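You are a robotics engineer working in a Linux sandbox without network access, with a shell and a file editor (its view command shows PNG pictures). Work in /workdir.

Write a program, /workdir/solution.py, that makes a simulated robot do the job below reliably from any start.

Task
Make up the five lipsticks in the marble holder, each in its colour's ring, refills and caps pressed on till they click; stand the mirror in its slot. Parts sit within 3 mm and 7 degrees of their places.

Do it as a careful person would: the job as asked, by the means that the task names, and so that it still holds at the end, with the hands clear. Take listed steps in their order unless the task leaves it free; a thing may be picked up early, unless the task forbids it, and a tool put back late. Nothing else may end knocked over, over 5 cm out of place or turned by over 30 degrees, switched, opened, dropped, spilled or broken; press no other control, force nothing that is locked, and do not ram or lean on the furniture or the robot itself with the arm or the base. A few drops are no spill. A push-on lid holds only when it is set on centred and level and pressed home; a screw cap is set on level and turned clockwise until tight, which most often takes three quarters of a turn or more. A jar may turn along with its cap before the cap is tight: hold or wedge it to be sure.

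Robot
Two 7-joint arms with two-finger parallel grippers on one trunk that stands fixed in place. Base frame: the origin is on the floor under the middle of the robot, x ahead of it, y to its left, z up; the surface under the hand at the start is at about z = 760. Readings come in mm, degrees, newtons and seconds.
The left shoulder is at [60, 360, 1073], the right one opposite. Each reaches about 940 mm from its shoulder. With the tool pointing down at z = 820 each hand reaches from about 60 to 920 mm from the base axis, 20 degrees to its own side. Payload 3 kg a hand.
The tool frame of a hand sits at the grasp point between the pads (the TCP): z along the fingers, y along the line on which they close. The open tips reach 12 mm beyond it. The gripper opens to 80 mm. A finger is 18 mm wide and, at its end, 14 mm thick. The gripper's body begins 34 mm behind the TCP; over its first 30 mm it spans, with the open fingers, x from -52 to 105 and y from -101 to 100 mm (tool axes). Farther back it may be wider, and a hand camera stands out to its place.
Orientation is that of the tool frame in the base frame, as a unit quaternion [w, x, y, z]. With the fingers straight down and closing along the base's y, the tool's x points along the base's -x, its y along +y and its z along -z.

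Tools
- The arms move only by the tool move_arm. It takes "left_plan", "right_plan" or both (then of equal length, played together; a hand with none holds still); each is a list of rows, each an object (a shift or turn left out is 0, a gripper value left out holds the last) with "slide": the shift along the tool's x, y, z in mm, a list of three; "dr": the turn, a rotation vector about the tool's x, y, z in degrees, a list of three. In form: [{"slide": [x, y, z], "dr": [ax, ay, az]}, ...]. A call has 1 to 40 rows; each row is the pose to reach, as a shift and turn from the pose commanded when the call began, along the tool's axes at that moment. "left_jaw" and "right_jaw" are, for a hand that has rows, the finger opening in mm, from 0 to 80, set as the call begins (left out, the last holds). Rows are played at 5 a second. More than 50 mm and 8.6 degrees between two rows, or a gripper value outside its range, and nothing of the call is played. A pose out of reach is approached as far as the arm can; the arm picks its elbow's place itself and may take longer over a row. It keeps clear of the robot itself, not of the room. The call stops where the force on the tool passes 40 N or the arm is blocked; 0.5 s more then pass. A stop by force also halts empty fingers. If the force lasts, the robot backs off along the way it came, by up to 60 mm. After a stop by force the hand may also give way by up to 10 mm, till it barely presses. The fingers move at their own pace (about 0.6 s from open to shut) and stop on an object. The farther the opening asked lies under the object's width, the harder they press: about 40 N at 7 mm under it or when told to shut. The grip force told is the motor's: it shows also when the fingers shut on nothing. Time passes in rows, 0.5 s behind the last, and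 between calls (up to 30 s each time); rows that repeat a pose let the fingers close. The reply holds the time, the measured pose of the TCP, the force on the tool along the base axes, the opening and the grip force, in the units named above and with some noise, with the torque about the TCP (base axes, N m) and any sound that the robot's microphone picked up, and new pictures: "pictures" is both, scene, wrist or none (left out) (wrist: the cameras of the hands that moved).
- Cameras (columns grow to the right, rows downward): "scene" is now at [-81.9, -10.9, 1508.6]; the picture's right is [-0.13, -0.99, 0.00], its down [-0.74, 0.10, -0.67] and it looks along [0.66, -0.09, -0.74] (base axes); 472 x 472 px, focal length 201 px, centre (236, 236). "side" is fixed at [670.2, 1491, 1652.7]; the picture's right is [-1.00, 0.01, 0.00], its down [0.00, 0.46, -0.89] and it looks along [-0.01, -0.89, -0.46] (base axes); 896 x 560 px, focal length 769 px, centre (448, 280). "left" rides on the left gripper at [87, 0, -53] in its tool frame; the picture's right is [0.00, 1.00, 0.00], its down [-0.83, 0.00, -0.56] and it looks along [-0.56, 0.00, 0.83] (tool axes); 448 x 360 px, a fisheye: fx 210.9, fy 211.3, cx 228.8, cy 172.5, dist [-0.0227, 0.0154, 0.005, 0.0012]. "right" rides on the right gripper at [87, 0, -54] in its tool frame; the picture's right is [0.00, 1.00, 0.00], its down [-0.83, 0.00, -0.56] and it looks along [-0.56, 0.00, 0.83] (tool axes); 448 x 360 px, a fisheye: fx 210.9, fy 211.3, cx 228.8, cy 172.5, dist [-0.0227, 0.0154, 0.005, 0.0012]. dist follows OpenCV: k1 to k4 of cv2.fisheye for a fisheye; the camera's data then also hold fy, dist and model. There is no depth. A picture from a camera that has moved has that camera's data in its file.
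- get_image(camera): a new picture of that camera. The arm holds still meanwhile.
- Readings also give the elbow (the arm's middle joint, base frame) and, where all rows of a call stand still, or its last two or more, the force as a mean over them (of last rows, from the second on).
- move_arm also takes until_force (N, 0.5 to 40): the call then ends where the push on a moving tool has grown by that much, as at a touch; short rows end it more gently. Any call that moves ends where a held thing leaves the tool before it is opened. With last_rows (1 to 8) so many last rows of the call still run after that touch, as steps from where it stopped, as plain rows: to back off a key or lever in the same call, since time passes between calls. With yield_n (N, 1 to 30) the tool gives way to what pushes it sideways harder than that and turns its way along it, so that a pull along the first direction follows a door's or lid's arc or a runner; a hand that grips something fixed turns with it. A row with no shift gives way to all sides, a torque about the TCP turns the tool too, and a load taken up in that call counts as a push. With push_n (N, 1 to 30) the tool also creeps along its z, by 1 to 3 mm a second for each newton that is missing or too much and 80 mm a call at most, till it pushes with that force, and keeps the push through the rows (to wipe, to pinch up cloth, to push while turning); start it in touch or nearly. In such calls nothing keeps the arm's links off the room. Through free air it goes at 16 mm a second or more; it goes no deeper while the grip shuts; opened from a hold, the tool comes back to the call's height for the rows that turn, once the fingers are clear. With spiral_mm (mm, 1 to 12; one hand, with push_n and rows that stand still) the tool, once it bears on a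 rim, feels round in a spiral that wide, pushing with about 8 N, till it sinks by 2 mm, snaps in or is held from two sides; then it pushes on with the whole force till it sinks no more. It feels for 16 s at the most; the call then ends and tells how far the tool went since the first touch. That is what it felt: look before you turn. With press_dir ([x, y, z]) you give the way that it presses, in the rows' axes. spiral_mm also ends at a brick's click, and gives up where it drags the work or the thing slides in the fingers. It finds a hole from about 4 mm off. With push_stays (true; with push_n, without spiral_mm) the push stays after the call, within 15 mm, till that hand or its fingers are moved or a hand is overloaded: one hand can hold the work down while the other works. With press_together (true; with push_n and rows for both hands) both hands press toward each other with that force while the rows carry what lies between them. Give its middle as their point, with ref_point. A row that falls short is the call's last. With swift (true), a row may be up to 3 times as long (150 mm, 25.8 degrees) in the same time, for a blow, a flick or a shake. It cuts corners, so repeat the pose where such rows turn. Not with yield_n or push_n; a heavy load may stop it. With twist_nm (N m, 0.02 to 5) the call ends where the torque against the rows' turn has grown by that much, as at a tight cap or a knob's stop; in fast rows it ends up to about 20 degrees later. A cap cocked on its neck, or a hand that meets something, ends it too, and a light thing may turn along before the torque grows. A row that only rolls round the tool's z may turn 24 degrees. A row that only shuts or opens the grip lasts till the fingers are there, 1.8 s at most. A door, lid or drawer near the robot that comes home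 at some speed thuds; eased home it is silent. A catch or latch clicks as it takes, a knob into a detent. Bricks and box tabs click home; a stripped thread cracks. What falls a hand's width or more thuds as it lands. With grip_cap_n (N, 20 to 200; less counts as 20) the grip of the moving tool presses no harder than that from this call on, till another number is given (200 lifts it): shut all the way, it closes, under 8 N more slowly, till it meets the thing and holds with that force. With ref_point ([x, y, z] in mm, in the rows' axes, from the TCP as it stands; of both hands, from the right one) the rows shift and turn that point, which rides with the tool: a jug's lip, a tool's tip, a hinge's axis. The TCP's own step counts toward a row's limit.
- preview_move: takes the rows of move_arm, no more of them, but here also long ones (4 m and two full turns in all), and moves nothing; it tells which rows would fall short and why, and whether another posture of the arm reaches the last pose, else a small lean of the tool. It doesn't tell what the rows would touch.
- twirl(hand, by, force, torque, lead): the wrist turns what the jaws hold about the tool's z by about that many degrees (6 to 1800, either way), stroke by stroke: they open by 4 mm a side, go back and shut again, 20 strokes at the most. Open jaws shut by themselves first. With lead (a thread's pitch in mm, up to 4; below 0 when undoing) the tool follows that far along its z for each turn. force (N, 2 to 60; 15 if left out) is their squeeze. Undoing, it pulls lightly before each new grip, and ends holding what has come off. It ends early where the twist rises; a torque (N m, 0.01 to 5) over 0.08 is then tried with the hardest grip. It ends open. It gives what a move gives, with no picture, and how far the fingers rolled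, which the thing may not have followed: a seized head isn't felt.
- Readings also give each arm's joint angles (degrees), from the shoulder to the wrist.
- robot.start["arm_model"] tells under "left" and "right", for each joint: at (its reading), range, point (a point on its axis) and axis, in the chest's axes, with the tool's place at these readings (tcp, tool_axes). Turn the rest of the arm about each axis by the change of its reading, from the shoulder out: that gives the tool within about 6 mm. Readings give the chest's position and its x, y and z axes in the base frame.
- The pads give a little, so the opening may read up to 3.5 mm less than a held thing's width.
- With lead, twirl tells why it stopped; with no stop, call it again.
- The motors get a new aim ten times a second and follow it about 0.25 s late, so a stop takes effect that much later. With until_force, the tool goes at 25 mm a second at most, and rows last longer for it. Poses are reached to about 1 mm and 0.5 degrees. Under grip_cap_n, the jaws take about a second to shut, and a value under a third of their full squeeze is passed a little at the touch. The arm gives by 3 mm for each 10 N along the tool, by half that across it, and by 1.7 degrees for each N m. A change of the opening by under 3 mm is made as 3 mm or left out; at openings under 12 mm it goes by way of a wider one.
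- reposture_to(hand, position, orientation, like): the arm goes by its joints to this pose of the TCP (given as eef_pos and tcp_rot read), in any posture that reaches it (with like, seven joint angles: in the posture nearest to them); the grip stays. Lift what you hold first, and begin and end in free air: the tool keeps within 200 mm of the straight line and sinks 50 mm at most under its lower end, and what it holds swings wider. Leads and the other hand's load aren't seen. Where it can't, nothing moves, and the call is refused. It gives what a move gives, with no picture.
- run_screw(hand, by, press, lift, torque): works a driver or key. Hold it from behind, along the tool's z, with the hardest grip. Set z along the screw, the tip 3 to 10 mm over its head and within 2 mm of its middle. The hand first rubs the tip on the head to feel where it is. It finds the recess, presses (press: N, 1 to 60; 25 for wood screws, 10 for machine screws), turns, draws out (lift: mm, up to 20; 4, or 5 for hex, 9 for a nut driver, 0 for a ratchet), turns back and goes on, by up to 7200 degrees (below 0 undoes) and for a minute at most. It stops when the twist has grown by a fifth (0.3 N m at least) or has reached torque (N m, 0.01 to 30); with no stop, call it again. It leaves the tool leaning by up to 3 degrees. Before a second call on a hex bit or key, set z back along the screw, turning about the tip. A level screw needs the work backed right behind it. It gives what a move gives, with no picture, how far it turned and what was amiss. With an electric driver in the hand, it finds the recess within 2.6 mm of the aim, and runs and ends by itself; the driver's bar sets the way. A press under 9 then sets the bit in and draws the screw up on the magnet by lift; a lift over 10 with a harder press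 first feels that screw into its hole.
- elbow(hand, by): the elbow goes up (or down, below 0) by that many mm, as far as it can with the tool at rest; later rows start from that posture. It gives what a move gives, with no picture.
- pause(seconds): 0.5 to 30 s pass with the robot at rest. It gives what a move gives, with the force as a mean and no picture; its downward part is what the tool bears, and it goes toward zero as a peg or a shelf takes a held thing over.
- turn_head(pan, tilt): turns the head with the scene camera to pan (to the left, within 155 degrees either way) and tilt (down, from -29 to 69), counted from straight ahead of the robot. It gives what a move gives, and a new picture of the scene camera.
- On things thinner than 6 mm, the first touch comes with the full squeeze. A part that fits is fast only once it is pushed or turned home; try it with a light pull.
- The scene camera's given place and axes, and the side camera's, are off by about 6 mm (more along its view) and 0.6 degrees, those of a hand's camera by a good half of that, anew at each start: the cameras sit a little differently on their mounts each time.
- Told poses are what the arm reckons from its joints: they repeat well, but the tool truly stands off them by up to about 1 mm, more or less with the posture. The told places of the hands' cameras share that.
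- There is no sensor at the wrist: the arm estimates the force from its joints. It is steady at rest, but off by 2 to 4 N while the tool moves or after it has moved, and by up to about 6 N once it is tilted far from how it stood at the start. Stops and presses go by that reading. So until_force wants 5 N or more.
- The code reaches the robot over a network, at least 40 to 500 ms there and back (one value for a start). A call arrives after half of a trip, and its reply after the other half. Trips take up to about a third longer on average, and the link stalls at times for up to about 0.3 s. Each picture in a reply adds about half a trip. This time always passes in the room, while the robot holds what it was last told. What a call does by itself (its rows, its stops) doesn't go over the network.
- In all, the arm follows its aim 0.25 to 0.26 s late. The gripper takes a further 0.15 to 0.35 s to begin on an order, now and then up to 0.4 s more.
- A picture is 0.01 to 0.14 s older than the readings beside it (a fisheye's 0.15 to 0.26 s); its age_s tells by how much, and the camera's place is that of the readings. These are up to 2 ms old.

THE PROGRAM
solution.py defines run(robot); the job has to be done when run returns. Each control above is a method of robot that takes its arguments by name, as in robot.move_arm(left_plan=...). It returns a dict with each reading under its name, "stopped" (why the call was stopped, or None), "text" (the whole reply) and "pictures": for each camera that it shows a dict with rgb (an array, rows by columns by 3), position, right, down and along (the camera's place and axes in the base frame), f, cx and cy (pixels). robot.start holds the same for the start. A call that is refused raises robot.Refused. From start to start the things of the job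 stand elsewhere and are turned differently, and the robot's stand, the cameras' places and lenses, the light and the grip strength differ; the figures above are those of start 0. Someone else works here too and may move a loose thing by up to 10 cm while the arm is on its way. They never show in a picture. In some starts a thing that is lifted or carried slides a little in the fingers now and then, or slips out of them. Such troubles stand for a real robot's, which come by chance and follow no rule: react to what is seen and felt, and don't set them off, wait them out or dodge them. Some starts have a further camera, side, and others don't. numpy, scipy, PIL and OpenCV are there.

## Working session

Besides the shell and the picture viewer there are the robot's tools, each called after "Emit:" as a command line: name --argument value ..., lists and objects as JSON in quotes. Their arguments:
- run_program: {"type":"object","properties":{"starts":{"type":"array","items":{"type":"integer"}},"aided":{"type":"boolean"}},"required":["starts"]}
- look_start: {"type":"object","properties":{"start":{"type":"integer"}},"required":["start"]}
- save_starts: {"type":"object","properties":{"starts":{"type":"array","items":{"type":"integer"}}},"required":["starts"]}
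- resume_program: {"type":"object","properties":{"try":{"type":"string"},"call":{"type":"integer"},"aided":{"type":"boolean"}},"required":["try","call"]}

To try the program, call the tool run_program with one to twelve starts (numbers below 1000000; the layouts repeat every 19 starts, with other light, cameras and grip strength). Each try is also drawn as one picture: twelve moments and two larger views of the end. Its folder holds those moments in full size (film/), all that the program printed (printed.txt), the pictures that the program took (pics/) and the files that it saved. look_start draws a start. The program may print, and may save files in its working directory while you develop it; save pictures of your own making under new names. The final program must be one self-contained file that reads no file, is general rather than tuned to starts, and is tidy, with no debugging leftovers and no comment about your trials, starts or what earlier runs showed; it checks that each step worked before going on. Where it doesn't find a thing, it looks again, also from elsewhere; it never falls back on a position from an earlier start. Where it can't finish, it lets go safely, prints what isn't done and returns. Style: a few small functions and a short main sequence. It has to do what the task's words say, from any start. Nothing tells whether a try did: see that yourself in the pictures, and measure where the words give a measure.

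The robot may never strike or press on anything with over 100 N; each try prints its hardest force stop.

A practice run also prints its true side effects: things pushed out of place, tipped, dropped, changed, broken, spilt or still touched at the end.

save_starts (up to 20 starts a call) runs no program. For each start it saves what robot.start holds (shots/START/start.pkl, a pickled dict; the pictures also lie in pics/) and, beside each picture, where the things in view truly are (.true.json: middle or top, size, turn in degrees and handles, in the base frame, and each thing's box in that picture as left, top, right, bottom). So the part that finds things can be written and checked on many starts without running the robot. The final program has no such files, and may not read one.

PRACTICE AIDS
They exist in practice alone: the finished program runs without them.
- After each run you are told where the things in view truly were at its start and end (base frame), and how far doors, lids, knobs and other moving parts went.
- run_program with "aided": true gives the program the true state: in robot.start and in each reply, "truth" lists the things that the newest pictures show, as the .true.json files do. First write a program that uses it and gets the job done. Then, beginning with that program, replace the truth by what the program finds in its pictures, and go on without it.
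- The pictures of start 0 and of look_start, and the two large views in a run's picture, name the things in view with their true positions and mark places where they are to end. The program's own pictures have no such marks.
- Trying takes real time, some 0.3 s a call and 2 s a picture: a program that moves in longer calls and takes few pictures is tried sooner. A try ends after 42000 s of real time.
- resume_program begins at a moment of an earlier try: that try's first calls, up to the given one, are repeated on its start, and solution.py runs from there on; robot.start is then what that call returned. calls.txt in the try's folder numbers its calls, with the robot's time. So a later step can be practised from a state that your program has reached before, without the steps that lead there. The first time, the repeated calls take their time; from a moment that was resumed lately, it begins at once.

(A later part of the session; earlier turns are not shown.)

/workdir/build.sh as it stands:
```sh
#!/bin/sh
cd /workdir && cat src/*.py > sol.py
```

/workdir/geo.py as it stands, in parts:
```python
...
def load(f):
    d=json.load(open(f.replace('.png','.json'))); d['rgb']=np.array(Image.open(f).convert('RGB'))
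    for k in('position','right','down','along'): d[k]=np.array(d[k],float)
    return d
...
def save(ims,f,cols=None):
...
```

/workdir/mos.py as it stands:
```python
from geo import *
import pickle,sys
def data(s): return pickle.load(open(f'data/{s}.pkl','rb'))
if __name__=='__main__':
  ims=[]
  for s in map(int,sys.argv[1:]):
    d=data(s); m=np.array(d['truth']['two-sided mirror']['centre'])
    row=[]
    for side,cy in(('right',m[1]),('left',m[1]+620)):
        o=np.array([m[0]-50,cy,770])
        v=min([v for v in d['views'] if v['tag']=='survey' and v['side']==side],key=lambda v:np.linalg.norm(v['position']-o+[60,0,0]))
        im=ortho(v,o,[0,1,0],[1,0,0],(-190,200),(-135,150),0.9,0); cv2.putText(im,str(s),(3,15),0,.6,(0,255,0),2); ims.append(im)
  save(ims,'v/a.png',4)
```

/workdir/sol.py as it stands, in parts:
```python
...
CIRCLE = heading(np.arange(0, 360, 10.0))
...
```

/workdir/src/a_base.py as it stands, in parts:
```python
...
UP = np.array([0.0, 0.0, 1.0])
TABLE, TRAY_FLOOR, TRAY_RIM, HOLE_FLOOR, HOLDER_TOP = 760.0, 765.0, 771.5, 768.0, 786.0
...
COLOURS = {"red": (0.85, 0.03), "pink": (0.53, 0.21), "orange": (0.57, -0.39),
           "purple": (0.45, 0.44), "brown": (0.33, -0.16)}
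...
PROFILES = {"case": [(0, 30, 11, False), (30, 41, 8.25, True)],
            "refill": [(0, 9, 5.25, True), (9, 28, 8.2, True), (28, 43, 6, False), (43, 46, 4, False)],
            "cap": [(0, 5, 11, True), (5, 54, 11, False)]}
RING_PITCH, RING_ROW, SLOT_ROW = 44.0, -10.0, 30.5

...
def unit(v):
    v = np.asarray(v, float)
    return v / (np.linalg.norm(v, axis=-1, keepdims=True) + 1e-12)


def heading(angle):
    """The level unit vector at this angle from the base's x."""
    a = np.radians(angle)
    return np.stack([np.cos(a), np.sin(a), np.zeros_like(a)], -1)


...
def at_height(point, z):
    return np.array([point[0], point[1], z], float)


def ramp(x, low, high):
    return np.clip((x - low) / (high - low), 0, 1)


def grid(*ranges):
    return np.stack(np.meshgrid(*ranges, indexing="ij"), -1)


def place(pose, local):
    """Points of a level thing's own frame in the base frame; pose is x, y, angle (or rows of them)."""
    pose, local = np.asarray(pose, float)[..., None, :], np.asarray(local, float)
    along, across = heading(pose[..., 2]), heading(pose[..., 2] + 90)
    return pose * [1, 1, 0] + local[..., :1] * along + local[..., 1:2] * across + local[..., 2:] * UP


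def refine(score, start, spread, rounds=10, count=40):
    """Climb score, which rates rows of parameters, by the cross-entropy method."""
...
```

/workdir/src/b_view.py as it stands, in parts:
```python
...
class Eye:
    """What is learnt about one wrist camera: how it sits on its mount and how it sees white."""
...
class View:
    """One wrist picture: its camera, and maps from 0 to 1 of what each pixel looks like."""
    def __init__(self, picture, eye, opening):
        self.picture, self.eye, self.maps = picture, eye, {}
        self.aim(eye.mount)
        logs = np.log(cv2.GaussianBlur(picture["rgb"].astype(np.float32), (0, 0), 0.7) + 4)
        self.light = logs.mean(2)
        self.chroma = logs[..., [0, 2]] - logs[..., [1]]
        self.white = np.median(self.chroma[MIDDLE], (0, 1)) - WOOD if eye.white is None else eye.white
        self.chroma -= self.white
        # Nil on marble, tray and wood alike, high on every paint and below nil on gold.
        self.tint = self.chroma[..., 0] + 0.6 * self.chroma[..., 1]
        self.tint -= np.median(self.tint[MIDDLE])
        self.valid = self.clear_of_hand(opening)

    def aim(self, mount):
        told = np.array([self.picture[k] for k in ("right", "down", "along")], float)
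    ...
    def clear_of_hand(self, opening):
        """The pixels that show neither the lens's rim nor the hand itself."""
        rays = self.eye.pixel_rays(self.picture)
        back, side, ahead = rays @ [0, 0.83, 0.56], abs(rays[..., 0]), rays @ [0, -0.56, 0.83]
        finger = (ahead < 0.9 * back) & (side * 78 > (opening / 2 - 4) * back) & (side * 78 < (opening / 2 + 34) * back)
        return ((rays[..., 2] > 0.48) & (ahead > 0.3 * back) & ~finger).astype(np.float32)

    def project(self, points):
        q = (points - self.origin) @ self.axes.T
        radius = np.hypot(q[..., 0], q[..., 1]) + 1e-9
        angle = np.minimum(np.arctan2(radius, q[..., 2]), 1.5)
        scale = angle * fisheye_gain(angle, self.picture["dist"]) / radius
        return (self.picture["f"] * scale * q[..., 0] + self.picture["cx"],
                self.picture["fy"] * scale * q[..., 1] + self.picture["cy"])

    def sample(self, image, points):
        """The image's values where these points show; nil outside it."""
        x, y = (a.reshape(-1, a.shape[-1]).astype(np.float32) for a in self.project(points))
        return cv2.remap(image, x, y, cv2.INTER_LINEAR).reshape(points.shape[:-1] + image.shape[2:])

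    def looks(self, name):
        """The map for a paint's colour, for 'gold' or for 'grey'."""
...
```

View /workdir/v/a.png

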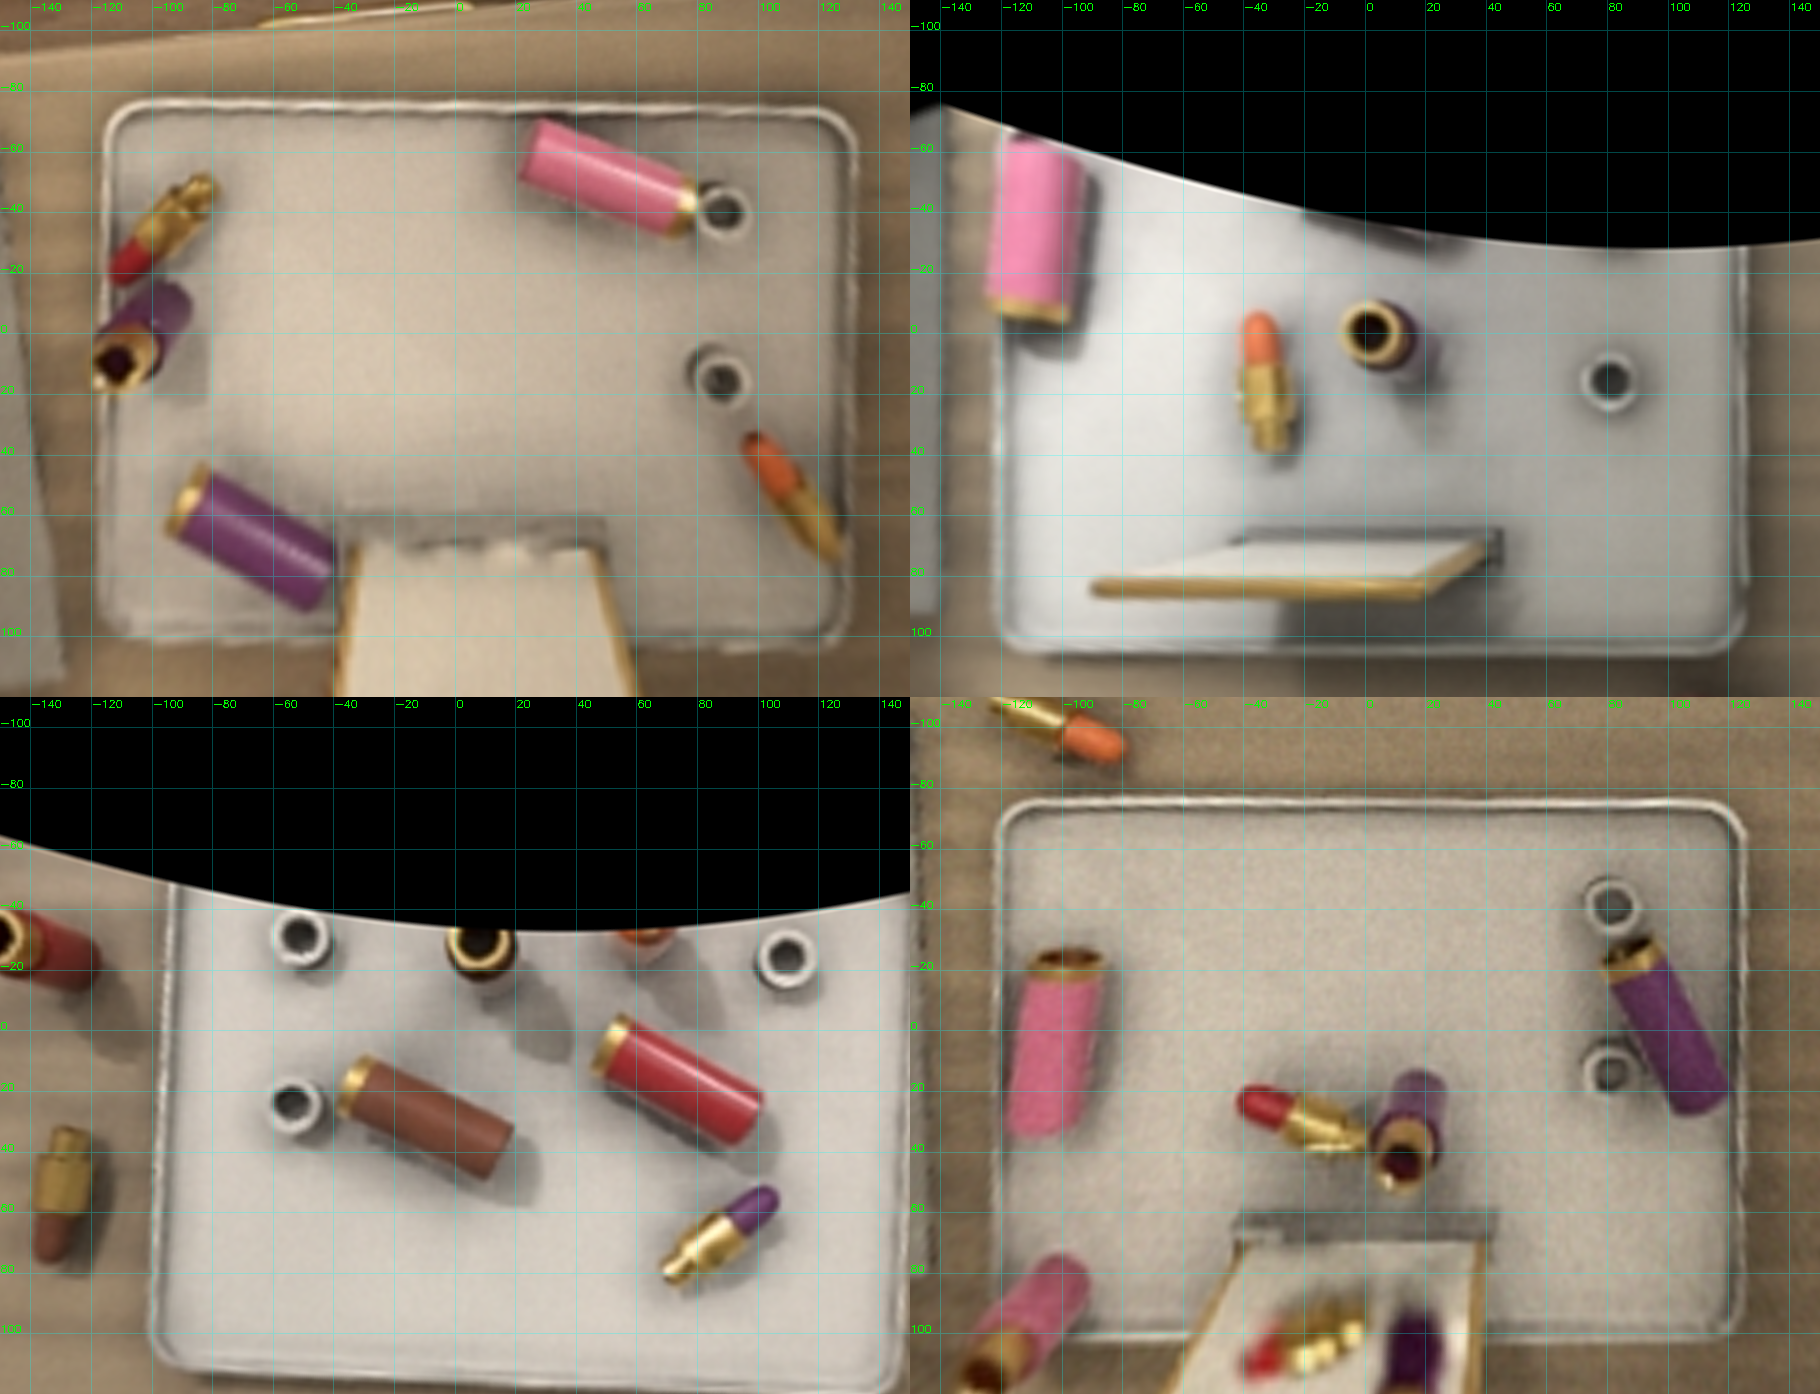

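```bash
cd /workdir && cat > src/d_things.py <<'E'


# ---------------------------------------------------------------- trays and mirror

TRAY_HALF, TRAY_CORNER = np.array([90.0, 124.0]), 15.0
MIRROR_HALF, MIRROR_HEIGHT = 40.0, 85.0


def tray_depth(tray, points):
    """How far these points lie inside a tray's outline (below nil: outside it)."""
    offset = at_height(tray, 0) - points
    over = abs(np.stack([offset @ heading(tray[2]), offset @ heading(tray[2] + 90)], -1)) - TRAY_HALF + TRAY_CORNER
    return TRAY_CORNER - np.linalg.norm(np.maximum(over, 0), axis=-1) - np.minimum(over.max(-1), 0)


def fit_tray(views, tray, spread):
    """Fit a tray's outline, grey within and wood without. Gives its pose and a score up to 1."""
    rim = [(sx * TRAY_HALF[0], y, sx, 0) for sx in (-1, 1) for y in np.arange(-105, 106, 7)] + \
          [(x, sy * TRAY_HALF[1], 0, sy) for sy in (-1, 1) for x in np.arange(-70, 71, 7)]
    rim = np.array(rim, float)
    spots, outward = np.c_[rim[:, :2], np.zeros(len(rim))], np.c_[rim[:, 2:], np.zeros(len(rim))]

    def score(poses, gap):
        total = weights = 0
        for view in views:
            sight = view.origin - place(tray, spots)
            wall_shows = np.sum(sight * place([0, 0, tray[2]], outward), 1) > 0
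            edge = spots + np.where(wall_shows, TABLE, TRAY_RIM)[:, None] * UP
            weight = view.sample(view.valid, place(tray, edge)) * (200 / np.linalg.norm(sight, axis=1)) ** 4
            inner, outer = (view.sample(view.looks("grey"), place(poses, edge + k * gap * outward)) for k in (-1, 1))
            total, weights = total + (inner - outer) @ weight, weights + weight.sum()
        return total / (weights + 1e-6)
    for gap in (max(spread, 2), 1.2):
        tray, _ = refine(lambda poses: score(poses, gap), tray, [gap, gap, gap / 2], 7, 30)
    return tray, score(tray[None], 3)[0]


def mosaic(views, name, cells):
    """The mean of a map over the views that show each cell, the nearer views counting more."""
    total = weights = 0
    for view in views:
        weight = view.sample(view.valid, cells) * (200 / np.linalg.norm(cells - view.origin, axis=-1)) ** 4
        total, weights = total + weight * view.sample(view.looks(name), cells), weights + weight
    return (total / (weights + 0.02)).astype(np.float32)


def search_tray(views, cells):
    grey = mosaic(views, "grey", at_level(cells, TRAY_FLOOR))
    window = grid(*[np.arange(-160, 161, CELL)] * 2, [0])[:, :, 0]
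    best = (-1, None)
    for angle in range(-90, 90, 4):
        depth = tray_depth([0, 0, angle], window)
        inner, outer = (depth > 0) & (depth < 30), (depth < 0) & (depth > -14)
        match = cv2.filter2D(grey, -1, inner / inner.sum() - outer / outer.sum(), borderType=cv2.BORDER_CONSTANT)
        cell = np.unravel_index(match.argmax(), match.shape)
        best = max(best, (match[cell], [*cells[cell][:2], angle]), key=lambda b: b[0])
    return fit_tray(views, np.array(best[1]), 4)


def mirror_edges(foot):
    """Points along the mirror's top and sides, and for each the way out of the mirror."""
    top = [(x, 0, foot + MIRROR_HEIGHT, 0, 0, 1) for x in np.arange(-38, 39, 4)]
    sides = [(k * MIRROR_HALF, 0, foot + z, k, 0, 0) for k in (-1, 1) for z in np.arange(24, 84, 5)]
    return np.hsplit(np.array(top + sides, float), 2)


def mirror_score(views, poses, foot, gap):
    """How well the gold frame shows for these poses, up to 1."""
    edges, outward = mirror_edges(foot)
    ends = np.array([[k * 37, 0, foot + MIRROR_HEIGHT] for k in (-1, 1) for _ in range(5)], float)
    edges, outward = np.vstack([edges, ends]), np.vstack([outward, np.tile(UP, (10, 1))])
    spots, total, weights = place(poses, edges - outward * 0.7), 0, 0
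    tangent = place(poses * [0, 0, 1], np.cross(outward, [0, 1, 0]))
    tangent[:, -10:] = place(poses * [0, 0, 1], np.tile([0, 1, 0], (10, 1)))
    for view in views:
        sight = spots - view.origin
        across = unit(np.cross(sight, tangent))
        weight = view.sample(view.valid, spots) * (200 / np.linalg.norm(sight.mean((0, 1)))) ** 2
        on, left, right = (view.sample(view.looks("gold"), spots + k * across) for k in (0, -gap, gap))
        near = sum(view.sample(view.looks("gold"), spots + k * across) for k in (-1.5, 1.5))
        total, weights = total + (weight * (on + near - 1.5 * (left + right)) / 3).sum(-1), weights + weight.sum(-1)
    return total / (weights + 5)


def fit_mirror(views, mirror, foot=TRAY_FLOOR):
    return refine(lambda poses: mirror_score(views, poses, foot, 5), mirror, [1.5, 1.5, 1.5], 9, 30)


def search_mirror(views, cells):
    """The standing mirror, found by its top edge."""
    gold = mosaic(views, "gold", at_level(cells, TRAY_FLOOR + MIRROR_HEIGHT))
    window = grid(*[np.arange(-48, 49, CELL)] * 2, [0])[:, :, 0]
    guesses = []
    for angle in range(0, 180, 5):
        along, across = abs(window @ heading(angle)), abs(window @ heading(angle + 90))
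        edge, beside = (along < MIRROR_HALF) & (across < 2.5), (along < MIRROR_HALF + 7) & (across < 9)
        match = cv2.filter2D(gold, -1, edge / edge.sum() - beside / beside.sum())
        cell = np.unravel_index(match.argmax(), match.shape)
        guesses.append((match[cell], [*cells[cell][:2], angle]))
    return max((fit_mirror(views, pose) for _, pose in sorted(guesses, reverse=True)[:4]), key=lambda f: f[1])


def hide(view, corners):
    """Leave out the pixels within the outline of these points."""
    if (corners - view.origin).dot(view.axes[2]).min() > 0:
        hull = cv2.convexHull(np.round(np.stack(view.project(corners), -1)).astype(np.int32))
        cv2.fillConvexPoly(view.free, hull, 0)


def mirror_outline(mirror, foot):
    edges, outward = mirror_edges(foot)
    rim = np.vstack([edges + 1.5 * outward, [[-41.5, 0, foot], [41.5, 0, foot]]])
    return place(mirror, np.vstack([rim + [0, 3.5, 0], rim - [0, 3.5, 0]]))


# ---------------------------------------------------------------- lipstick parts

@dataclass(eq=False)
class Part:
    kind: str
    colour: str
    centre: np.ndarray
    axis: np.ndarray
    gain: float = 0.0
    quality: float = 0.0

    def __str__(self):
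        return f"{self.colour} {self.kind}"

    @property
    def length(self):
        return PROFILES[self.kind][-1][1]

    @property
    def radius(self):
        return max(piece[2] for piece in PROFILES[self.kind])

    def point(self, s):
        """The point of the axis that lies s above the lower end."""
        return self.centre + np.multiply.outer(np.asarray(s, float) - self.length / 2, self.axis)


def half_height(kind, rise):
    """How far a part reaches below its centre when its axis has this upward share."""
    length, level = PROFILES[kind][-1][1], np.sqrt(np.maximum(1 - rise ** 2, 0))
    return np.max([(length / 2 - s) * rise + radius * level
                   for low, high, radius, _ in PROFILES[kind] for s in (low, high)], 0)


class Patch:
    """The pixels around a point in the nearest views, on which guesses at a part are rated."""

    def __init__(self, views, colour, centre, step, reach=36, most=4):
        columns = []
        views = [v for v in views if v.sample(v.free, centre + 8 * CIRCLE).mean() > 0.3]
        for view in sorted(views, key=lambda v: np.linalg.norm(v.origin - centre))[:most]:
            distance = np.linalg.norm(view.origin - centre)
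            size = distance / view.picture["f"]
            stride, (x, y), half = max(1, round(step / size)), view.project(centre), 1.25 * reach / size
            box = np.s_[max(int(y - half), 0):int(y + half):stride, max(int(x - half), 0):int(x + half):stride]
            rays = view.eye.rays[box] @ view.axes
            keep = (np.linalg.norm(np.cross(rays, centre - view.origin), axis=-1) < reach) & (view.free[box] > 0)
            count = keep.sum()
            columns.append(np.c_[rays[keep], np.tile(view.origin - centre, (count, 1)), view.chroma[box][keep],
                                 view.looks(colour)[box][keep], view.looks("gold")[box][keep],
                                 np.full(count, stride ** 2 * size / min(len(views), most))])
        data = np.vstack(columns or [np.zeros((0, 11))]).astype(np.float32)
        self.centre, self.blur = centre, np.float32(step)
        self.rays, self.origins, self.chroma = data[:, :3], data[:, 3:6], data[:, 6:8]
        self.paint, self.gold, self.weight = data[:, 8:].T

    def cover(self, kind, centres, axes):
        """For each guess and pixel, how much of the pixel shows the part's paint and how much its gold."""
        rays, origins, length = self.rays, self.origins, PROFILES[kind][-1][1]
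        axes = axes.astype(np.float32)
        base = (centres - self.centre - axes * length / 2).astype(np.float32)
        cos = axes @ rays.T
        sin = np.sqrt(1.000001 - np.minimum(cos * cos, 1))
        side = abs(np.cross(base, axes) @ rays.T - axes @ np.cross(rays, origins).T) / sin
        along = ((base @ rays.T - (origins * rays).sum(1)) * cos
                 - (base * axes).sum(1)[:, None] + axes @ origins.T) / sin
        inside = {False: -99, True: -99}
        for low, high, radius, is_gold in PROFILES[kind]:
            bulge = np.sqrt(np.maximum(radius ** 2 - side * side, 0)) * abs(cos)
            ends = bulge + (high - low) / 2 * sin - abs(along - (high + low) / 2 * sin)
            inside[is_gold] = np.maximum(inside[is_gold], np.minimum(radius - side, ends))
        paint, gold = (np.clip(0.5 + inside[k] / self.blur, 0, 1) for k in (False, True))
        both, gold_in_front = np.maximum(paint + gold - 1, 0), (cos > 0) == PROFILES[kind][0][3]
        return paint - both * gold_in_front, gold - both * ~gold_in_front

    def gain(self, kind, centres, axes):
        """The area that looks as each guess would have it, less the area that doesn't."""
        paint, gold = self.cover(kind, centres, axes)
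        return paint @ (self.weight * (2 * self.paint - 1)) + \
            gold @ (self.weight * (2 * np.maximum(self.gold, 0.3 * self.paint) - 0.85))

    def rated(self, part):
        paint, gold = self.cover(part.kind, part.centre[None], part.axis[None])
        gain = float(self.gain(part.kind, part.centre[None], part.axis[None])[0])
        return replace(part, gain=gain, quality=gain / (float(((paint + gold) @ self.weight)[0]) + 30))

    def fit(self, part, spread, resting=True, rounds=9):
        """Refine a guess; a resting part is drawn to the height of the table or a tray."""
        def score(rows):
            axes = unit(rows[:, 3:])
            low = rows[:, 2] - half_height(part.kind, axes[:, 2])
            astray = np.maximum(abs(low - 762.5) - 2.5, 0) if resting else 0
            return self.gain(part.kind, rows[:, :3], axes) - 5 * astray ** 2
        row, _ = refine(score, [*part.centre, *part.axis * 20], [spread] * 6, rounds, 36)
        return self.rated(replace(part, centre=row[:3], axis=unit(row[3:])))

    def guess(self, kind, colour, seed):
        """The best rough pose, lying or standing, that puts the part's paint near the seed."""
        length = PROFILES[kind][-1][1]
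        painted = np.array([piece[:2] for piece in PROFILES[kind] if not piece[3]])
        shifts = length / 2 - np.linspace(painted.min() + 7, painted.max() - 7, 3)
        level = np.repeat(heading(np.arange(0, 360, 20.0)), 3, 0)
        axes = np.vstack([level, np.repeat([UP, -UP], 9, 0)])
        offsets = np.vstack([level * np.tile(shifts, 18)[:, None],
                             np.tile(grid([-4, 0, 4], [-4, 0, 4], [0]).reshape(-1, 3), (2, 1))])
        centres = at_height(seed, 762.5) + offsets + half_height(kind, axes[:, 2])[:, None] * UP
        gains = self.gain(kind, centres, axes)
        return Part(kind, colour, centres[gains.argmax()], axes[gains.argmax()], gains.max())

    def paint_chroma(self, part):
        paint = self.cover(part.kind, part.centre[None], part.axis[None])[0][0] * self.paint > 0.7
        return np.median(self.chroma[paint], 0) if paint.any() else np.zeros(2)


def outline(part, margin=0.5):
    """Points on the rims of a part's cylinders, a set for each cylinder."""
    a = unit(np.cross(part.axis, [0.6, 0.48, 0.64]))
    circle = CIRCLE[::3, :1] * a + CIRCLE[::3, 1:2] * np.cross(part.axis, a)
    return [np.vstack([part.point(s) + (radius + margin) * circle for s in (low - margin, high + margin)])
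            for low, high, radius, _ in PROFILES[part.kind]]


def hide_part(views, part):
    for view, points in itertools.product(views, outline(part)):
        hide(view, points)


def paint_seeds(views, colour, cells, wanted):
    """Where in the wanted cells the views agree on a blob of this paint."""
    for z in (773, 800):
        paint = ndimage.gaussian_filter(mosaic(views, colour, at_level(cells, z)), 5.5 / CELL)
        peaks = (paint == ndimage.maximum_filter(paint, 11)) & (paint > (0.15 if z == 773 else 0.27)) & wanted
        yield from at_level(cells, z)[peaks]


def detect(views, colour, seed):
    """The part that best explains a blob of paint, or None."""
    patch = Patch(views, colour, seed, 2.6, 46)
    guesses = [patch.guess(kind, colour, seed) for kind in PROFILES]
    floor = max(0.4 * max(g.gain for g in guesses), 25)
    part = max((patch.fit(g, 2.5, rounds=6) for g in guesses if g.gain > floor), key=lambda p: p.gain, default=None)
    return part if part and part.quality > 0.25 else None


def find_parts(views, cells, wanted):
    """All parts in the wanted cells, clearest first, each with the chroma of its paint."""
    found = []
    for _ in range(3):
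        guesses = [detect(views, colour, seed) for colour in COLOURS
                   for seed in paint_seeds(views, colour, cells, wanted)]
        before = len(found)
        for guess in sorted(filter(None, guesses), key=lambda g: -g.gain * g.quality):
            if Patch(views, guess.colour, guess.centre, 2.6).rated(guess).gain > 0.6 * guess.gain:
                patch = Patch(views, guess.colour, guess.centre, 1.5)
                part = patch.fit(guess, 1.2)
                if part.quality > 0.4:
                    found.append((part, patch.paint_chroma(part)))
                    hide_part(views, part)
        if len(found) == before:
            break
    return found
E
python3 - <<'E'
s=open('/workdir/src/a_base.py').read()
s=s.replace('''def ramp(''','''def at_level(points, z):
    return points * [1, 1, 0] + z * UP


def ramp(''').replace("RING_PITCH, RING_ROW","CELL = 2.0\nRING_PITCH, RING_ROW")
open('/workdir/src/a_base.py','w').write(s)
s=open('/workdir/src/b_view.py').read()
s=s.replace("        self.valid = self.clear_of_hand(opening)\n","        self.valid = self.clear_of_hand(opening)\n        self.free = self.valid.copy()\n")
open('/workdir/src/b_view.py','w').write(s)
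s=open('/workdir/src/d_things.py').read()
s=s.replace("weight = view.sample(view.valid, cells) * (200","weight = view.sample(view.free, cells) * (200")
open('/workdir/src/d_things.py','w').write(s)
E
./build.sh && cat > harness.py <<'E'
from sol import *
from mos import data
import time,pickle,sys,geo
CAL=pickle.load(open('data/cal.pkl','rb'))
def views_of(s,side,tags=('survey',)):
    d=data(s); eye=Eye(); eye.mount,eye.white,H=CAL[s,side]
    return [View(p,eye,p['opening']) for p in d['views'] if p['side']==side and p['tag'] in tags],H,d['truth']
def cam(v): return dict(v.picture,position=v.origin,right=v.axes[0],down=v.axes[1],along=v.axes[2])
E
cat > t_tray.py <<'E'
from harness import *
out={}
for s in range(19):
    row=[]
    for side,k in(('left',1),('right',-1)):
        V,H,T=views_of(s,side); t=time.time()
        cells=grid(np.arange(250,900,CELL),H[1]+np.sort(k*np.arange(60,620,CELL)),[0])[:,:,0]
        tray,q=search_tray(V,cells); out[s,side]=tray
        row+=[tray.round(1),'%.2f %.1fs'%(q,time.time()-t)]
        if k<0:
            t=time.time(); m,q=search_mirror(V,cells); tm=T['two-sided mirror']; out[s,'mirror']=m
            loc=np.array([(m[:2]-tray[:2])@heading(tray[2]+a)[:2] for a in(0,90)])
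            row+=['mirror err',(m[:2]-tm['centre'][:2]).round(1),round((m[2]-tm['yaw']+90)%180-90,1),'%.2f %.1fs'%(q,time.time()-t),loc.round(1),round(m[2]-tray[2],1)]
    print(s,*row)
pickle.dump(out,open('data/tray.pkl','wb'))
E
python3 t_tray.py
```

```text
0 [562.6 189.4  -0. ] 0.70 0.5s [ 540.5 -419.    -6.6] 0.66 0.5s mirror err [-0.7 -0.5] -0.4 0.31 0.5s [55.3 -1.2] 90.1
1 [ 5.126e+02  3.412e+02 -4.000e-01] 0.76 0.5s [ 4.924e+02 -2.753e+02  2.000e-01] 0.74 0.5s mirror err [ 0.8 -0.3] 0.1 0.61 0.5s [55.4 -0.2] 90.0
2 [525.8 316.4  -2.5] 0.87 0.5s [ 5.138e+02 -3.292e+02  1.000e-01] 0.59 0.5s mirror err [0.8 1.2] -0.1 0.39 0.5s [54.9  0.4] 89.9
3 [513.8 189.8  -0.6] 0.73 0.5s [ 5.119e+02 -4.305e+02 -3.000e-01] 0.68 0.5s mirror err [-0.4 -1.9] 0.0 0.27 0.5s [55.7 -1.1] 90.3
4 [ 6.142e+02  2.397e+02 -3.000e-01] 0.89 0.5s [ 6.142e+02 -3.800e+02  3.000e-01] 0.72 0.5s mirror err [1.  0.8] 0.2 0.42 0.5s [54.8  0.6] 89.9
5 [ 4.543e+02  2.137e+02 -4.000e-01] 0.86 0.5s [ 463.4 -379.5    0. ] 0.72 0.5s mirror err [0.8 0.6] 0.4 0.43 0.5s [55.4  0.1] 90.3
6 [558.6 170.3   0.8] 0.86 0.5s [ 584.6 -411.3    7.3] 0.74 0.5s mirror err [1.1 0. ] -0.0 0.42 0.5s [55.9 -0.8] 89.6
7 [461.  339.5  -4.4] 0.77 0.6s [ 4.629e+02 -2.796e+02  1.000e-01] 0.72 0.5s mirror err [-0.5  0.8] 0.2 0.45 0.5s [54.6  0.3] 90.1
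8 [ 4.369e+02  1.830e+02 -2.000e-01] 0.70 0.6s [ 472.6 -421.6   -1.2] 0.76 0.5s mirror err [-0.6 -0.6] -0.0 0.39 0.5s [55.9 -0.8] 90.2
9 [7.109e+02 2.392e+02 1.000e-01] 0.77 0.5s [ 717.4 -349.     1.3] 0.70 0.5s mirror err [-1.   1.1] 0.2 0.36 0.5s [54.5 -0.1] 90.0
10 [ 5.137e+02  1.888e+02 -5.000e-01] 0.66 0.5s [ 5.124e+02 -4.303e+02  4.000e-01] 0.67 0.5s mirror err [-0.3  0.7] -0.3 0.39 0.5s [55.4  0.6] 89.3
11 [653.8 302.3  -1. ] 0.73 0.5s [ 6.628e+02 -3.290e+02  1.000e-01] 0.67 0.5s mirror err [-0.1 -0.1] 0.5 0.43 0.5s [55.  -1.1] 90.5
12 [ 5.635e+02  2.902e+02 -2.000e-01] 0.82 0.5s [ 589.7 -566.8  -90.5] 0.37 0.5s mirror err [ 0.3 -1.2] 0.6 0.41 0.5s [-249.8   32.6] 186.1
13 [4.627e+02 2.911e+02 1.000e-01] 0.85 0.5s [ 450.7 -299.7   -4.8] 0.61 0.5s mirror err [1.8 0.1] 0.3 0.45 0.5s [55.2  1.5] 90.1
14 [524.3 346.4  -1.4] 0.80 0.5s [ 511.9 -279.4   -0. ] 0.62 0.5s mirror err [-0.8 -0.1] 0.1 0.43 0.5s [55.3 -0.7] 90.1
15 [395.  287.4  -1.1] 0.86 0.5s [ 409.6 -292.1   -4.2] 0.72 0.5s mirror err [1.3 0. ] -0.1 0.52 0.5s [56.  -0.7] 90.1
16 [ 5.82e+02  3.24e+02 -4.00e-01] 0.76 0.5s [ 5.621e+02 -3.297e+02 -2.000e-01] 0.69 0.5s mirror err [-0.3 -0.8] -1.0 0.39 0.5s [55.6 -0.8] 89.2
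17 [451.5 179.8  -3.5] 0.83 0.5s [ 473.7 -422.8    4.8] 0.69 0.6s mirror err [ 1.  -0.4] -0.4 0.35 0.6s [55.5 -0.2] 89.9
18 [4.688e+02 2.139e+02 1.000e-01] 0.74 0.6s [ 462.6 -430.4    0. ] 0.74 0.6s mirror err [ 0.6 -0.7] -0.5 0.37 0.6s [56.  -0.3] 89.5
```

```bash
cd /workdir && python3 - <<'E'
s=open('/workdir/src/d_things.py').read()
i=s.index('def search_tray'); j=s.index('def mirror_edges')
s=s[:i]+'''def best_matches(image, cells, kernel, angles, count):
    """The poses at which a turned kernel matches an image best, no two of them close together."""
    matches = np.array([cv2.filter2D(image, -1, kernel(a), borderType=cv2.BORDER_CONSTANT) for a in angles])
    best = matches.max(0)
    peaks = np.argwhere(best == ndimage.maximum_filter(best, 9))
    peaks = peaks[np.argsort(-best[tuple(peaks.T)])[:count]]
    return [np.array([*cells[i, j, :2], angles[matches[:, i, j].argmax()]]) for i, j in peaks]


def search_tray(views, cells):
    def kernel(angle):
        depth = tray_depth([0, 0, angle], grid(*[np.arange(-160, 161, CELL)] * 2, [0])[:, :, 0])
        inner, outer = (depth > 0) & (depth < 12), (depth < 0) & (depth > -12)
        return inner / inner.sum() - outer / outer.sum()
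    guesses = best_matches(mosaic(views, "grey", at_level(cells, TRAY_FLOOR)), cells, kernel, range(-90, 90, 4), 3)
    return max((fit_tray(views, pose, 4) for pose in guesses), key=lambda fit: fit[1])


'''+s[j:]
i=s.index('def search_mirror'); j=s.index('def hide(')
s=s[:i]+'''def search_mirror(views, cells):
    """The standing mirror, found by its top edge."""
    def kernel(angle):
        window = grid(*[np.arange(-48, 49, CELL)] * 2, [0])[:, :, 0]
        along, across = abs(window @ heading(angle)), abs(window @ heading(angle + 90))
        edge, beside = (along < MIRROR_HALF) & (across < 2.5), (along < MIRROR_HALF + 7) & (across < 9)
        return edge / edge.sum() - beside / beside.sum()
    gold = mosaic(views, "gold", at_level(cells, TRAY_FLOOR + MIRROR_HEIGHT))
    return max((fit_mirror(views, pose) for pose in best_matches(gold, cells, kernel, range(0, 180, 5), 4)),
               key=lambda fit: fit[1])


'''+s[j:]
open('/workdir/src/d_things.py','w').write(s)
E
./build.sh && python3 t_tray.py | sed -n '12,14p' && cat > t_parts.py <<'E'
from harness import *
np.set_printoptions(suppress=True)
TR=pickle.load(open('data/tray.pkl','rb')); out={}
def draw(v,parts,f):
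    im=cv2.resize(v.picture['rgb'],None,fx=2,fy=2,interpolation=cv2.INTER_CUBIC)
    for p in parts:
        for pts in outline(p,0):
            h=cv2.convexHull(np.round((np.stack(v.project(pts),-1)*2+.5)*8).astype(np.int32)); cv2.polylines(im,[h],True,(0,255,0),1,cv2.LINE_AA,3)
    return im
for s in map(int,sys.argv[1:]) if sys.argv[1:] else range(19):
    t=time.time(); found=[]
    for side,k in(('left',1),('right',-1)):
        V,H,T=views_of(s,side)
        cells=grid(np.arange(250,900,CELL),H[1]+np.sort(k*np.arange(0,620,CELL)),[0])[:,:,0]
        for v in V:
            hide(v,mirror_outline(TR[s,'mirror'],765)); hide(v,place(H,grid([-112,112],[-32,12],[786]).reshape(-1,3)))
        found+=find_parts(V,cells,tray_depth(TR[s,side],cells)>-110)
    out[s]=found; used=set(); row=[]
    for n,tr in T.items():
        if 'holder' in n or 'mirror' in n: continue
        c,_,k=n.split(); m=[(np.linalg.norm(p.centre-tr['centre']),i) for i,(p,ch) in enumerate(found) if p.kind==k]
        e,i=min(m); p=found[i][0]
        if e>8: row.append('MISS '+n); continue
        used.add(i); tilt=np.degrees(np.arccos(p.axis[2]))
        if e>2.5 or abs(tilt-tr['tilt'])>6 or p.quality<.55: row.append('%s %s e%s tilt%.0f/%d q%.2f'%(c,k,(p.centre-tr['centre']).round(1),tilt,tr['tilt'],p.quality))
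    print(s,'%.0fs'%(time.time()-t),*row,'| extra:',*['%s %s q%.2f'%(p,p.centre.round(),p.quality) for i,(p,c) in enumerate(found) if i not in used],sep='; ')
pickle.dump(out,open('data/found.pkl','wb'))
E
OMP_NUM_THREADS=1 OPENBLAS_NUM_THREADS=1 python3 t_parts.py
```

```text
11 [653.8 302.3  -1. ] 0.73 0.7s [ 6.628e+02 -3.290e+02  1.000e-01] 0.67 0.6s mirror err [-0.1 -0.1] 0.5 0.43 0.5s [55.  -1.1] 90.5
12 [ 5.635e+02  2.902e+02 -2.000e-01] 0.82 0.7s [ 569.6 -322.1    5.4] 0.59 0.7s mirror err [ 0.3 -1.2] 0.6 0.41 0.6s [54.9 -0.3] 90.2
13 [4.627e+02 2.911e+02 1.000e-01] 0.85 0.7s [ 450.7 -299.7   -4.8] 0.61 0.7s mirror err [1.8 0.1] 0.4 0.45 0.6s [55.2  1.5] 90.2
0; 11s; MISS red lipstick case; MISS pink lipstick case; MISS purple lipstick case; MISS brown lipstick case; purple refill e[-1.5  0.1  0.5] tilt77/90 q0.44; purple cap e[ 2.8  5.6 -0.3] tilt98/90 q0.67; | extra:; brown cap [518. 154. 775.] q0.69; pink case [725. 119. 776.] q0.68; brown refill [603. 237. 785.] q0.43; brown cap [ 721. -239.  782.] q0.43
1; 9s; MISS red lipstick case; MISS pink lipstick case; purple case e[ 1.3 -1.8  0.7] tilt2/0 q0.46; MISS brown lipstick case; purple refill e[0.1 1.1 2.9] tilt89/90 q0.60; brown refill e[0.1 1.9 0.4] tilt96/90 q0.91; red cap e[-0.6  1.1  1.9] tilt77/90 q0.69; pink cap e[-0.7 -6.2  4.9] tilt69/90 q0.76; | extra:; brown cap [458. 286. 776.] q0.78; pink case [677. 270. 776.] q0.72; brown refill [514. 428. 787.] q0.54
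2; 8s; MISS pink lipstick case; MISS purple lipstick case; MISS brown lipstick case; red refill e[0.4 1.6 0.4] tilt96/90 q0.90; orange refill e[-0.4  1.2 -0.7] tilt82/90 q0.79; purple cap e[ 0.2  1.2 -0.9] tilt83/90 q0.56; | extra:; brown cap [527. 282. 775.] q0.79; pink case [677. 210. 775.] q0.72; brown refill [474. 301. 788.] q0.66
3; 7s; MISS red lipstick case; MISS pink lipstick case; MISS purple lipstick case; MISS brown lipstick case; pink refill e[ 1.  -2.7  1.5] tilt89/90 q0.75; orange refill e[-2.   0.2 -1. ] tilt83/90 q0.75; orange cap e[ 1.6 -1.4  1.5] tilt89/90 q0.83; | extra:; brown cap [523. 153. 775.] q0.77; pink case [676. 117. 777.] q0.69; brown refill [494.  82. 788.] q0.57; brown cap [ 671. -238.  781.] q0.41
4; 6s; MISS red lipstick case; pink case e[1.5 0.5 1.5] tilt0/0 q0.46; MISS purple lipstick case; MISS brown lipstick case; orange refill e[1.  0.3 1.7] tilt83/90 q0.89; brown refill e[ 0.8 -1.8  2. ] tilt97/90 q0.77; pink cap e[ 2.  -0.4  1.9] tilt92/90 q0.88; MISS purple lipstick cap; | extra:; brown cap [530. 380. 773.] q0.85; pink case [779. 168. 776.] q0.73; brown refill [573. 195. 788.] q0.64; purple case [ 727. -432.  775.] q0.67; brown cap [ 775. -188.  777.] q0.49
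5; 9s; MISS red lipstick case; MISS pink lipstick case; MISS purple lipstick case; MISS brown lipstick case; red refill e[ 1.2  0.4 -2. ] tilt83/90 q0.74; pink refill e[-0.1  1.2 -1.9] tilt83/90 q0.71; brown refill e[-0.7  1.  -2.2] tilt94/90 q0.77; red cap e[ 1.3  2.9 -0.6] tilt5/0 q0.66; pink cap e[ 1.8 -0.2 -1.9] tilt84/90 q0.67; | extra:; brown cap [416. 215. 775.] q0.82; pink case [628. 170. 775.] q0.69; brown refill [459. 379. 785.] q0.64
6; 9s; MISS red lipstick case; MISS pink lipstick case; MISS purple lipstick case; MISS brown lipstick case; purple cap e[ 0.7  0.4 -1.2] tilt82/90 q0.62; | extra:; brown cap [582. 254. 774.] q0.73; pink case [729. 118. 776.] q0.71; brown refill [515. 210. 788.] q0.54
7; 8s; MISS red lipstick case; MISS pink lipstick case; MISS purple lipstick case; MISS brown lipstick case; pink refill e[ 0.  -0.9 -0.7] tilt79/90 q0.53; brown refill e[-2.  -1.4 -1.5] tilt85/90 q0.64; pink cap e[-1.9  1.3  2. ] tilt90/90 q0.86; | extra:; brown cap [400. 234. 776.] q0.80; pink case [627. 260. 775.] q0.69; orange refill [517. 336. 788.] q0.54
8; 8s; MISS red lipstick case; MISS pink lipstick case; MISS purple lipstick case; MISS brown lipstick case; pink refill e[ 1.1 -0.7 -2.6] tilt87/90 q0.68; MISS purple lipstick refill; red cap e[ 1.4 -2.3 -1.3] tilt92/90 q0.76; pink cap e[-0.   0.1 -1.1] tilt83/90 q0.80; orange cap e[ 0.4 -2.6 -0.3] tilt86/90 q0.88; | extra:; brown cap [564. 325. 771.] q0.79; pink case [628. 108. 776.] q0.69; brown refill [390. 227. 788.] q0.54
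9; 7s; MISS red lipstick case; MISS pink lipstick case; MISS purple lipstick case; MISS brown lipstick case; purple refill e[-2.6 -0.4  0.1] tilt81/90 q0.61; red cap e[-2.8 -0.4  1. ] tilt90/90 q0.83; orange cap e[-2.7 -0.8  0.4] tilt85/90 q0.89; | extra:; brown cap [775. 279. 776.] q0.76; pink case [875. 159. 775.] q0.66; orange refill [788. 322. 788.] q0.54
10; 7s; MISS red lipstick case; MISS pink lipstick case; orange case e[-1.4 -2.2  2.9] tilt66/63 q0.78; MISS purple lipstick case; MISS brown lipstick case; red refill e[ 0.3 -0.1 -2.3] tilt84/90 q0.68; pink refill e[ 0.8 -1.6 -0.9] tilt84/90 q0.53; purple refill e[ 1.6 -0.1 -1.3] tilt82/90 q0.51; brown refill e[ 0.6 -1.1 -0.2] tilt84/90 q0.62; | extra:; brown cap [405. 214. 771.] q0.80; pink case [677. 108. 776.] q0.69; brown refill [437. 143. 788.] q0.54
11; 7s; MISS red lipstick case; MISS pink lipstick case; MISS purple lipstick case; MISS brown lipstick case; pink refill e[-0.5 -0.3 -0.8] tilt81/90 q0.56; brown refill e[-1.9 -1.8 -1. ] tilt83/90 q0.56; | extra:; brown cap [627. 218. 775.] q0.70; pink case [826. 219. 774.] q0.69; brown refill [619. 407. 788.] q0.61; brown cap [ 823. -137.  778.] q0.44
12; 7s; red case e[ 0.6 -0.1  1.6] tilt6/0 q0.41; MISS pink lipstick case; MISS purple lipstick case; MISS brown lipstick case; red refill e[ 0.1 -0.6 -1.7] tilt98/90 q0.73; orange refill e[-1.   0.4 -0.7] tilt84/90 q0.66; purple cap e[ 0.8 -2.3 -1.8] tilt88/90 q0.54; | extra:; brown cap [553. 257. 773.] q0.76; pink case [728. 210. 775.] q0.71; orange refill [596. 255. 785.] q0.59
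13; 8s; MISS red lipstick case; MISS pink lipstick case; MISS purple lipstick case; MISS brown lipstick case; red refill e[ 2.1 -1.3 -2.3] tilt93/90 q0.64; orange refill e[0.6 0.  0.7] tilt97/90 q0.94; red cap e[ 1.9  1.4 -1.3] tilt6/0 q0.56; purple cap e[ 2.2 -1.1 -0.6] tilt81/90 q0.61; | extra:; brown cap [567. 220. 772.] q0.86; pink case [627. 211. 775.] q0.72; brown refill [447. 360. 787.] q0.62; pink refill [ 445. -243.  788.] q0.41
14; 6s; red case e[-0.1 -1.3  1.4] tilt6/0 q0.50; MISS pink lipstick case; MISS purple lipstick case; pink refill e[ 0.6 -0.3 -1.3] tilt5/0 q0.55; orange refill e[-1.5  1.8 -1.2] tilt87/90 q0.86; purple refill e[ 0.6 -0.5 -0.9] tilt82/90 q0.66; | extra:; brown cap [576. 426. 775.] q0.71; pink case [677. 259. 776.] q0.69; purple refill [ 566. -141.  787.] q0.43
15; 6s; MISS pink lipstick case; MISS purple lipstick case; MISS brown lipstick case; purple refill e[-2.1  1.  -0.3] tilt98/90 q0.68; brown refill e[-1.2  0.8 -0.6] tilt97/90 q0.69; | extra:; brown cap [390. 320. 775.] q0.80; pink case [576. 211. 776.] q0.70; brown refill [369. 384. 789.] q0.61
16; 6s; red case e[-0.  -0.4  2.7] tilt1/0 q0.51; MISS pink lipstick case; MISS brown lipstick case; red refill e[-0.5 -1.  -0.9] tilt4/0 q0.54; | extra:; brown cap [553. 281. 776.] q0.80; pink case [726. 217. 776.] q0.70; orange refill [609. 165. 788.] q0.71
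17; 7s; MISS red lipstick case; MISS pink lipstick case; MISS purple lipstick case; orange refill e[ 1.5  0.3 -0.1] tilt81/90 q0.59; | extra:; brown cap [405. 171. 776.] q0.73; pink case [626. 110. 776.] q0.69
18; 7s; MISS red lipstick case; MISS pink lipstick case; MISS purple lipstick case; MISS brown lipstick case; pink refill e[-2.1  1.1 -1.7] tilt81/90 q0.59; MISS purple lipstick refill; | extra:; brown cap [528. 198. 775.] q0.74; pink case [626. 119. 775.] q0.71; brown refill [355.  53. 788.] q0.71
```

```bash
cd /workdir && cat > t_show.py <<'E'
from harness import *
def tiles(v,c,colour,half=24,sc=3,part=None):
    x,y=map(int,v.project(np.array(c,float))); b=np.s_[max(y-half,0):y+half,max(x-half,0):x+half]
    a=v.picture['rgb'][b]; e=(np.dstack([v.looks(colour),v.looks('gold'),1-v.free])[b]*255).astype(np.uint8)
    out=[cv2.resize(m,None,fx=sc,fy=sc,interpolation=cv2.INTER_CUBIC) for m in(a,e)]
    if part is not None:
        for pts in outline(part,0):
            q=(np.stack(v.project(pts),-1)-[max(x-half,0),max(y-half,0)]+.5)*sc-.5
            for m in out: cv2.polylines(m,[cv2.convexHull(np.round(q*8).astype(np.int32))],True,(0,255,255),1,cv2.LINE_AA,3)
    return out
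if __name__=='__main__':
  ims=[]
  for s,n in[(0,'red lipstick case'),(3,'pink lipstick case'),(5,'purple lipstick case'),(7,'brown lipstick case'),(8,'orange lipstick case'),(7,'pink lipstick refill'),(10,'purple lipstick refill'),(12,'purple lipstick cap')]:
    c=np.array(data(s)['truth'][n]['centre']); V,H,T=views_of(s,'left' if c[1]>CAL[s,'left'][2][1] else 'right')
    for v in sorted([v for v in V if v.sample(v.valid,c[None])>0],key=lambda v:np.linalg.norm(v.origin-c))[:4]:
        ims+=tiles(v,c,n.split()[0],sc=4,part=Part('case','',c,UP) if 'case' in n else None)
    ims+=[ims[0]*0]*(-len(ims)%8)
  geo.save(ims,'v/a.png',8)
E
python3 t_show.py
```

```text
(no output)
```

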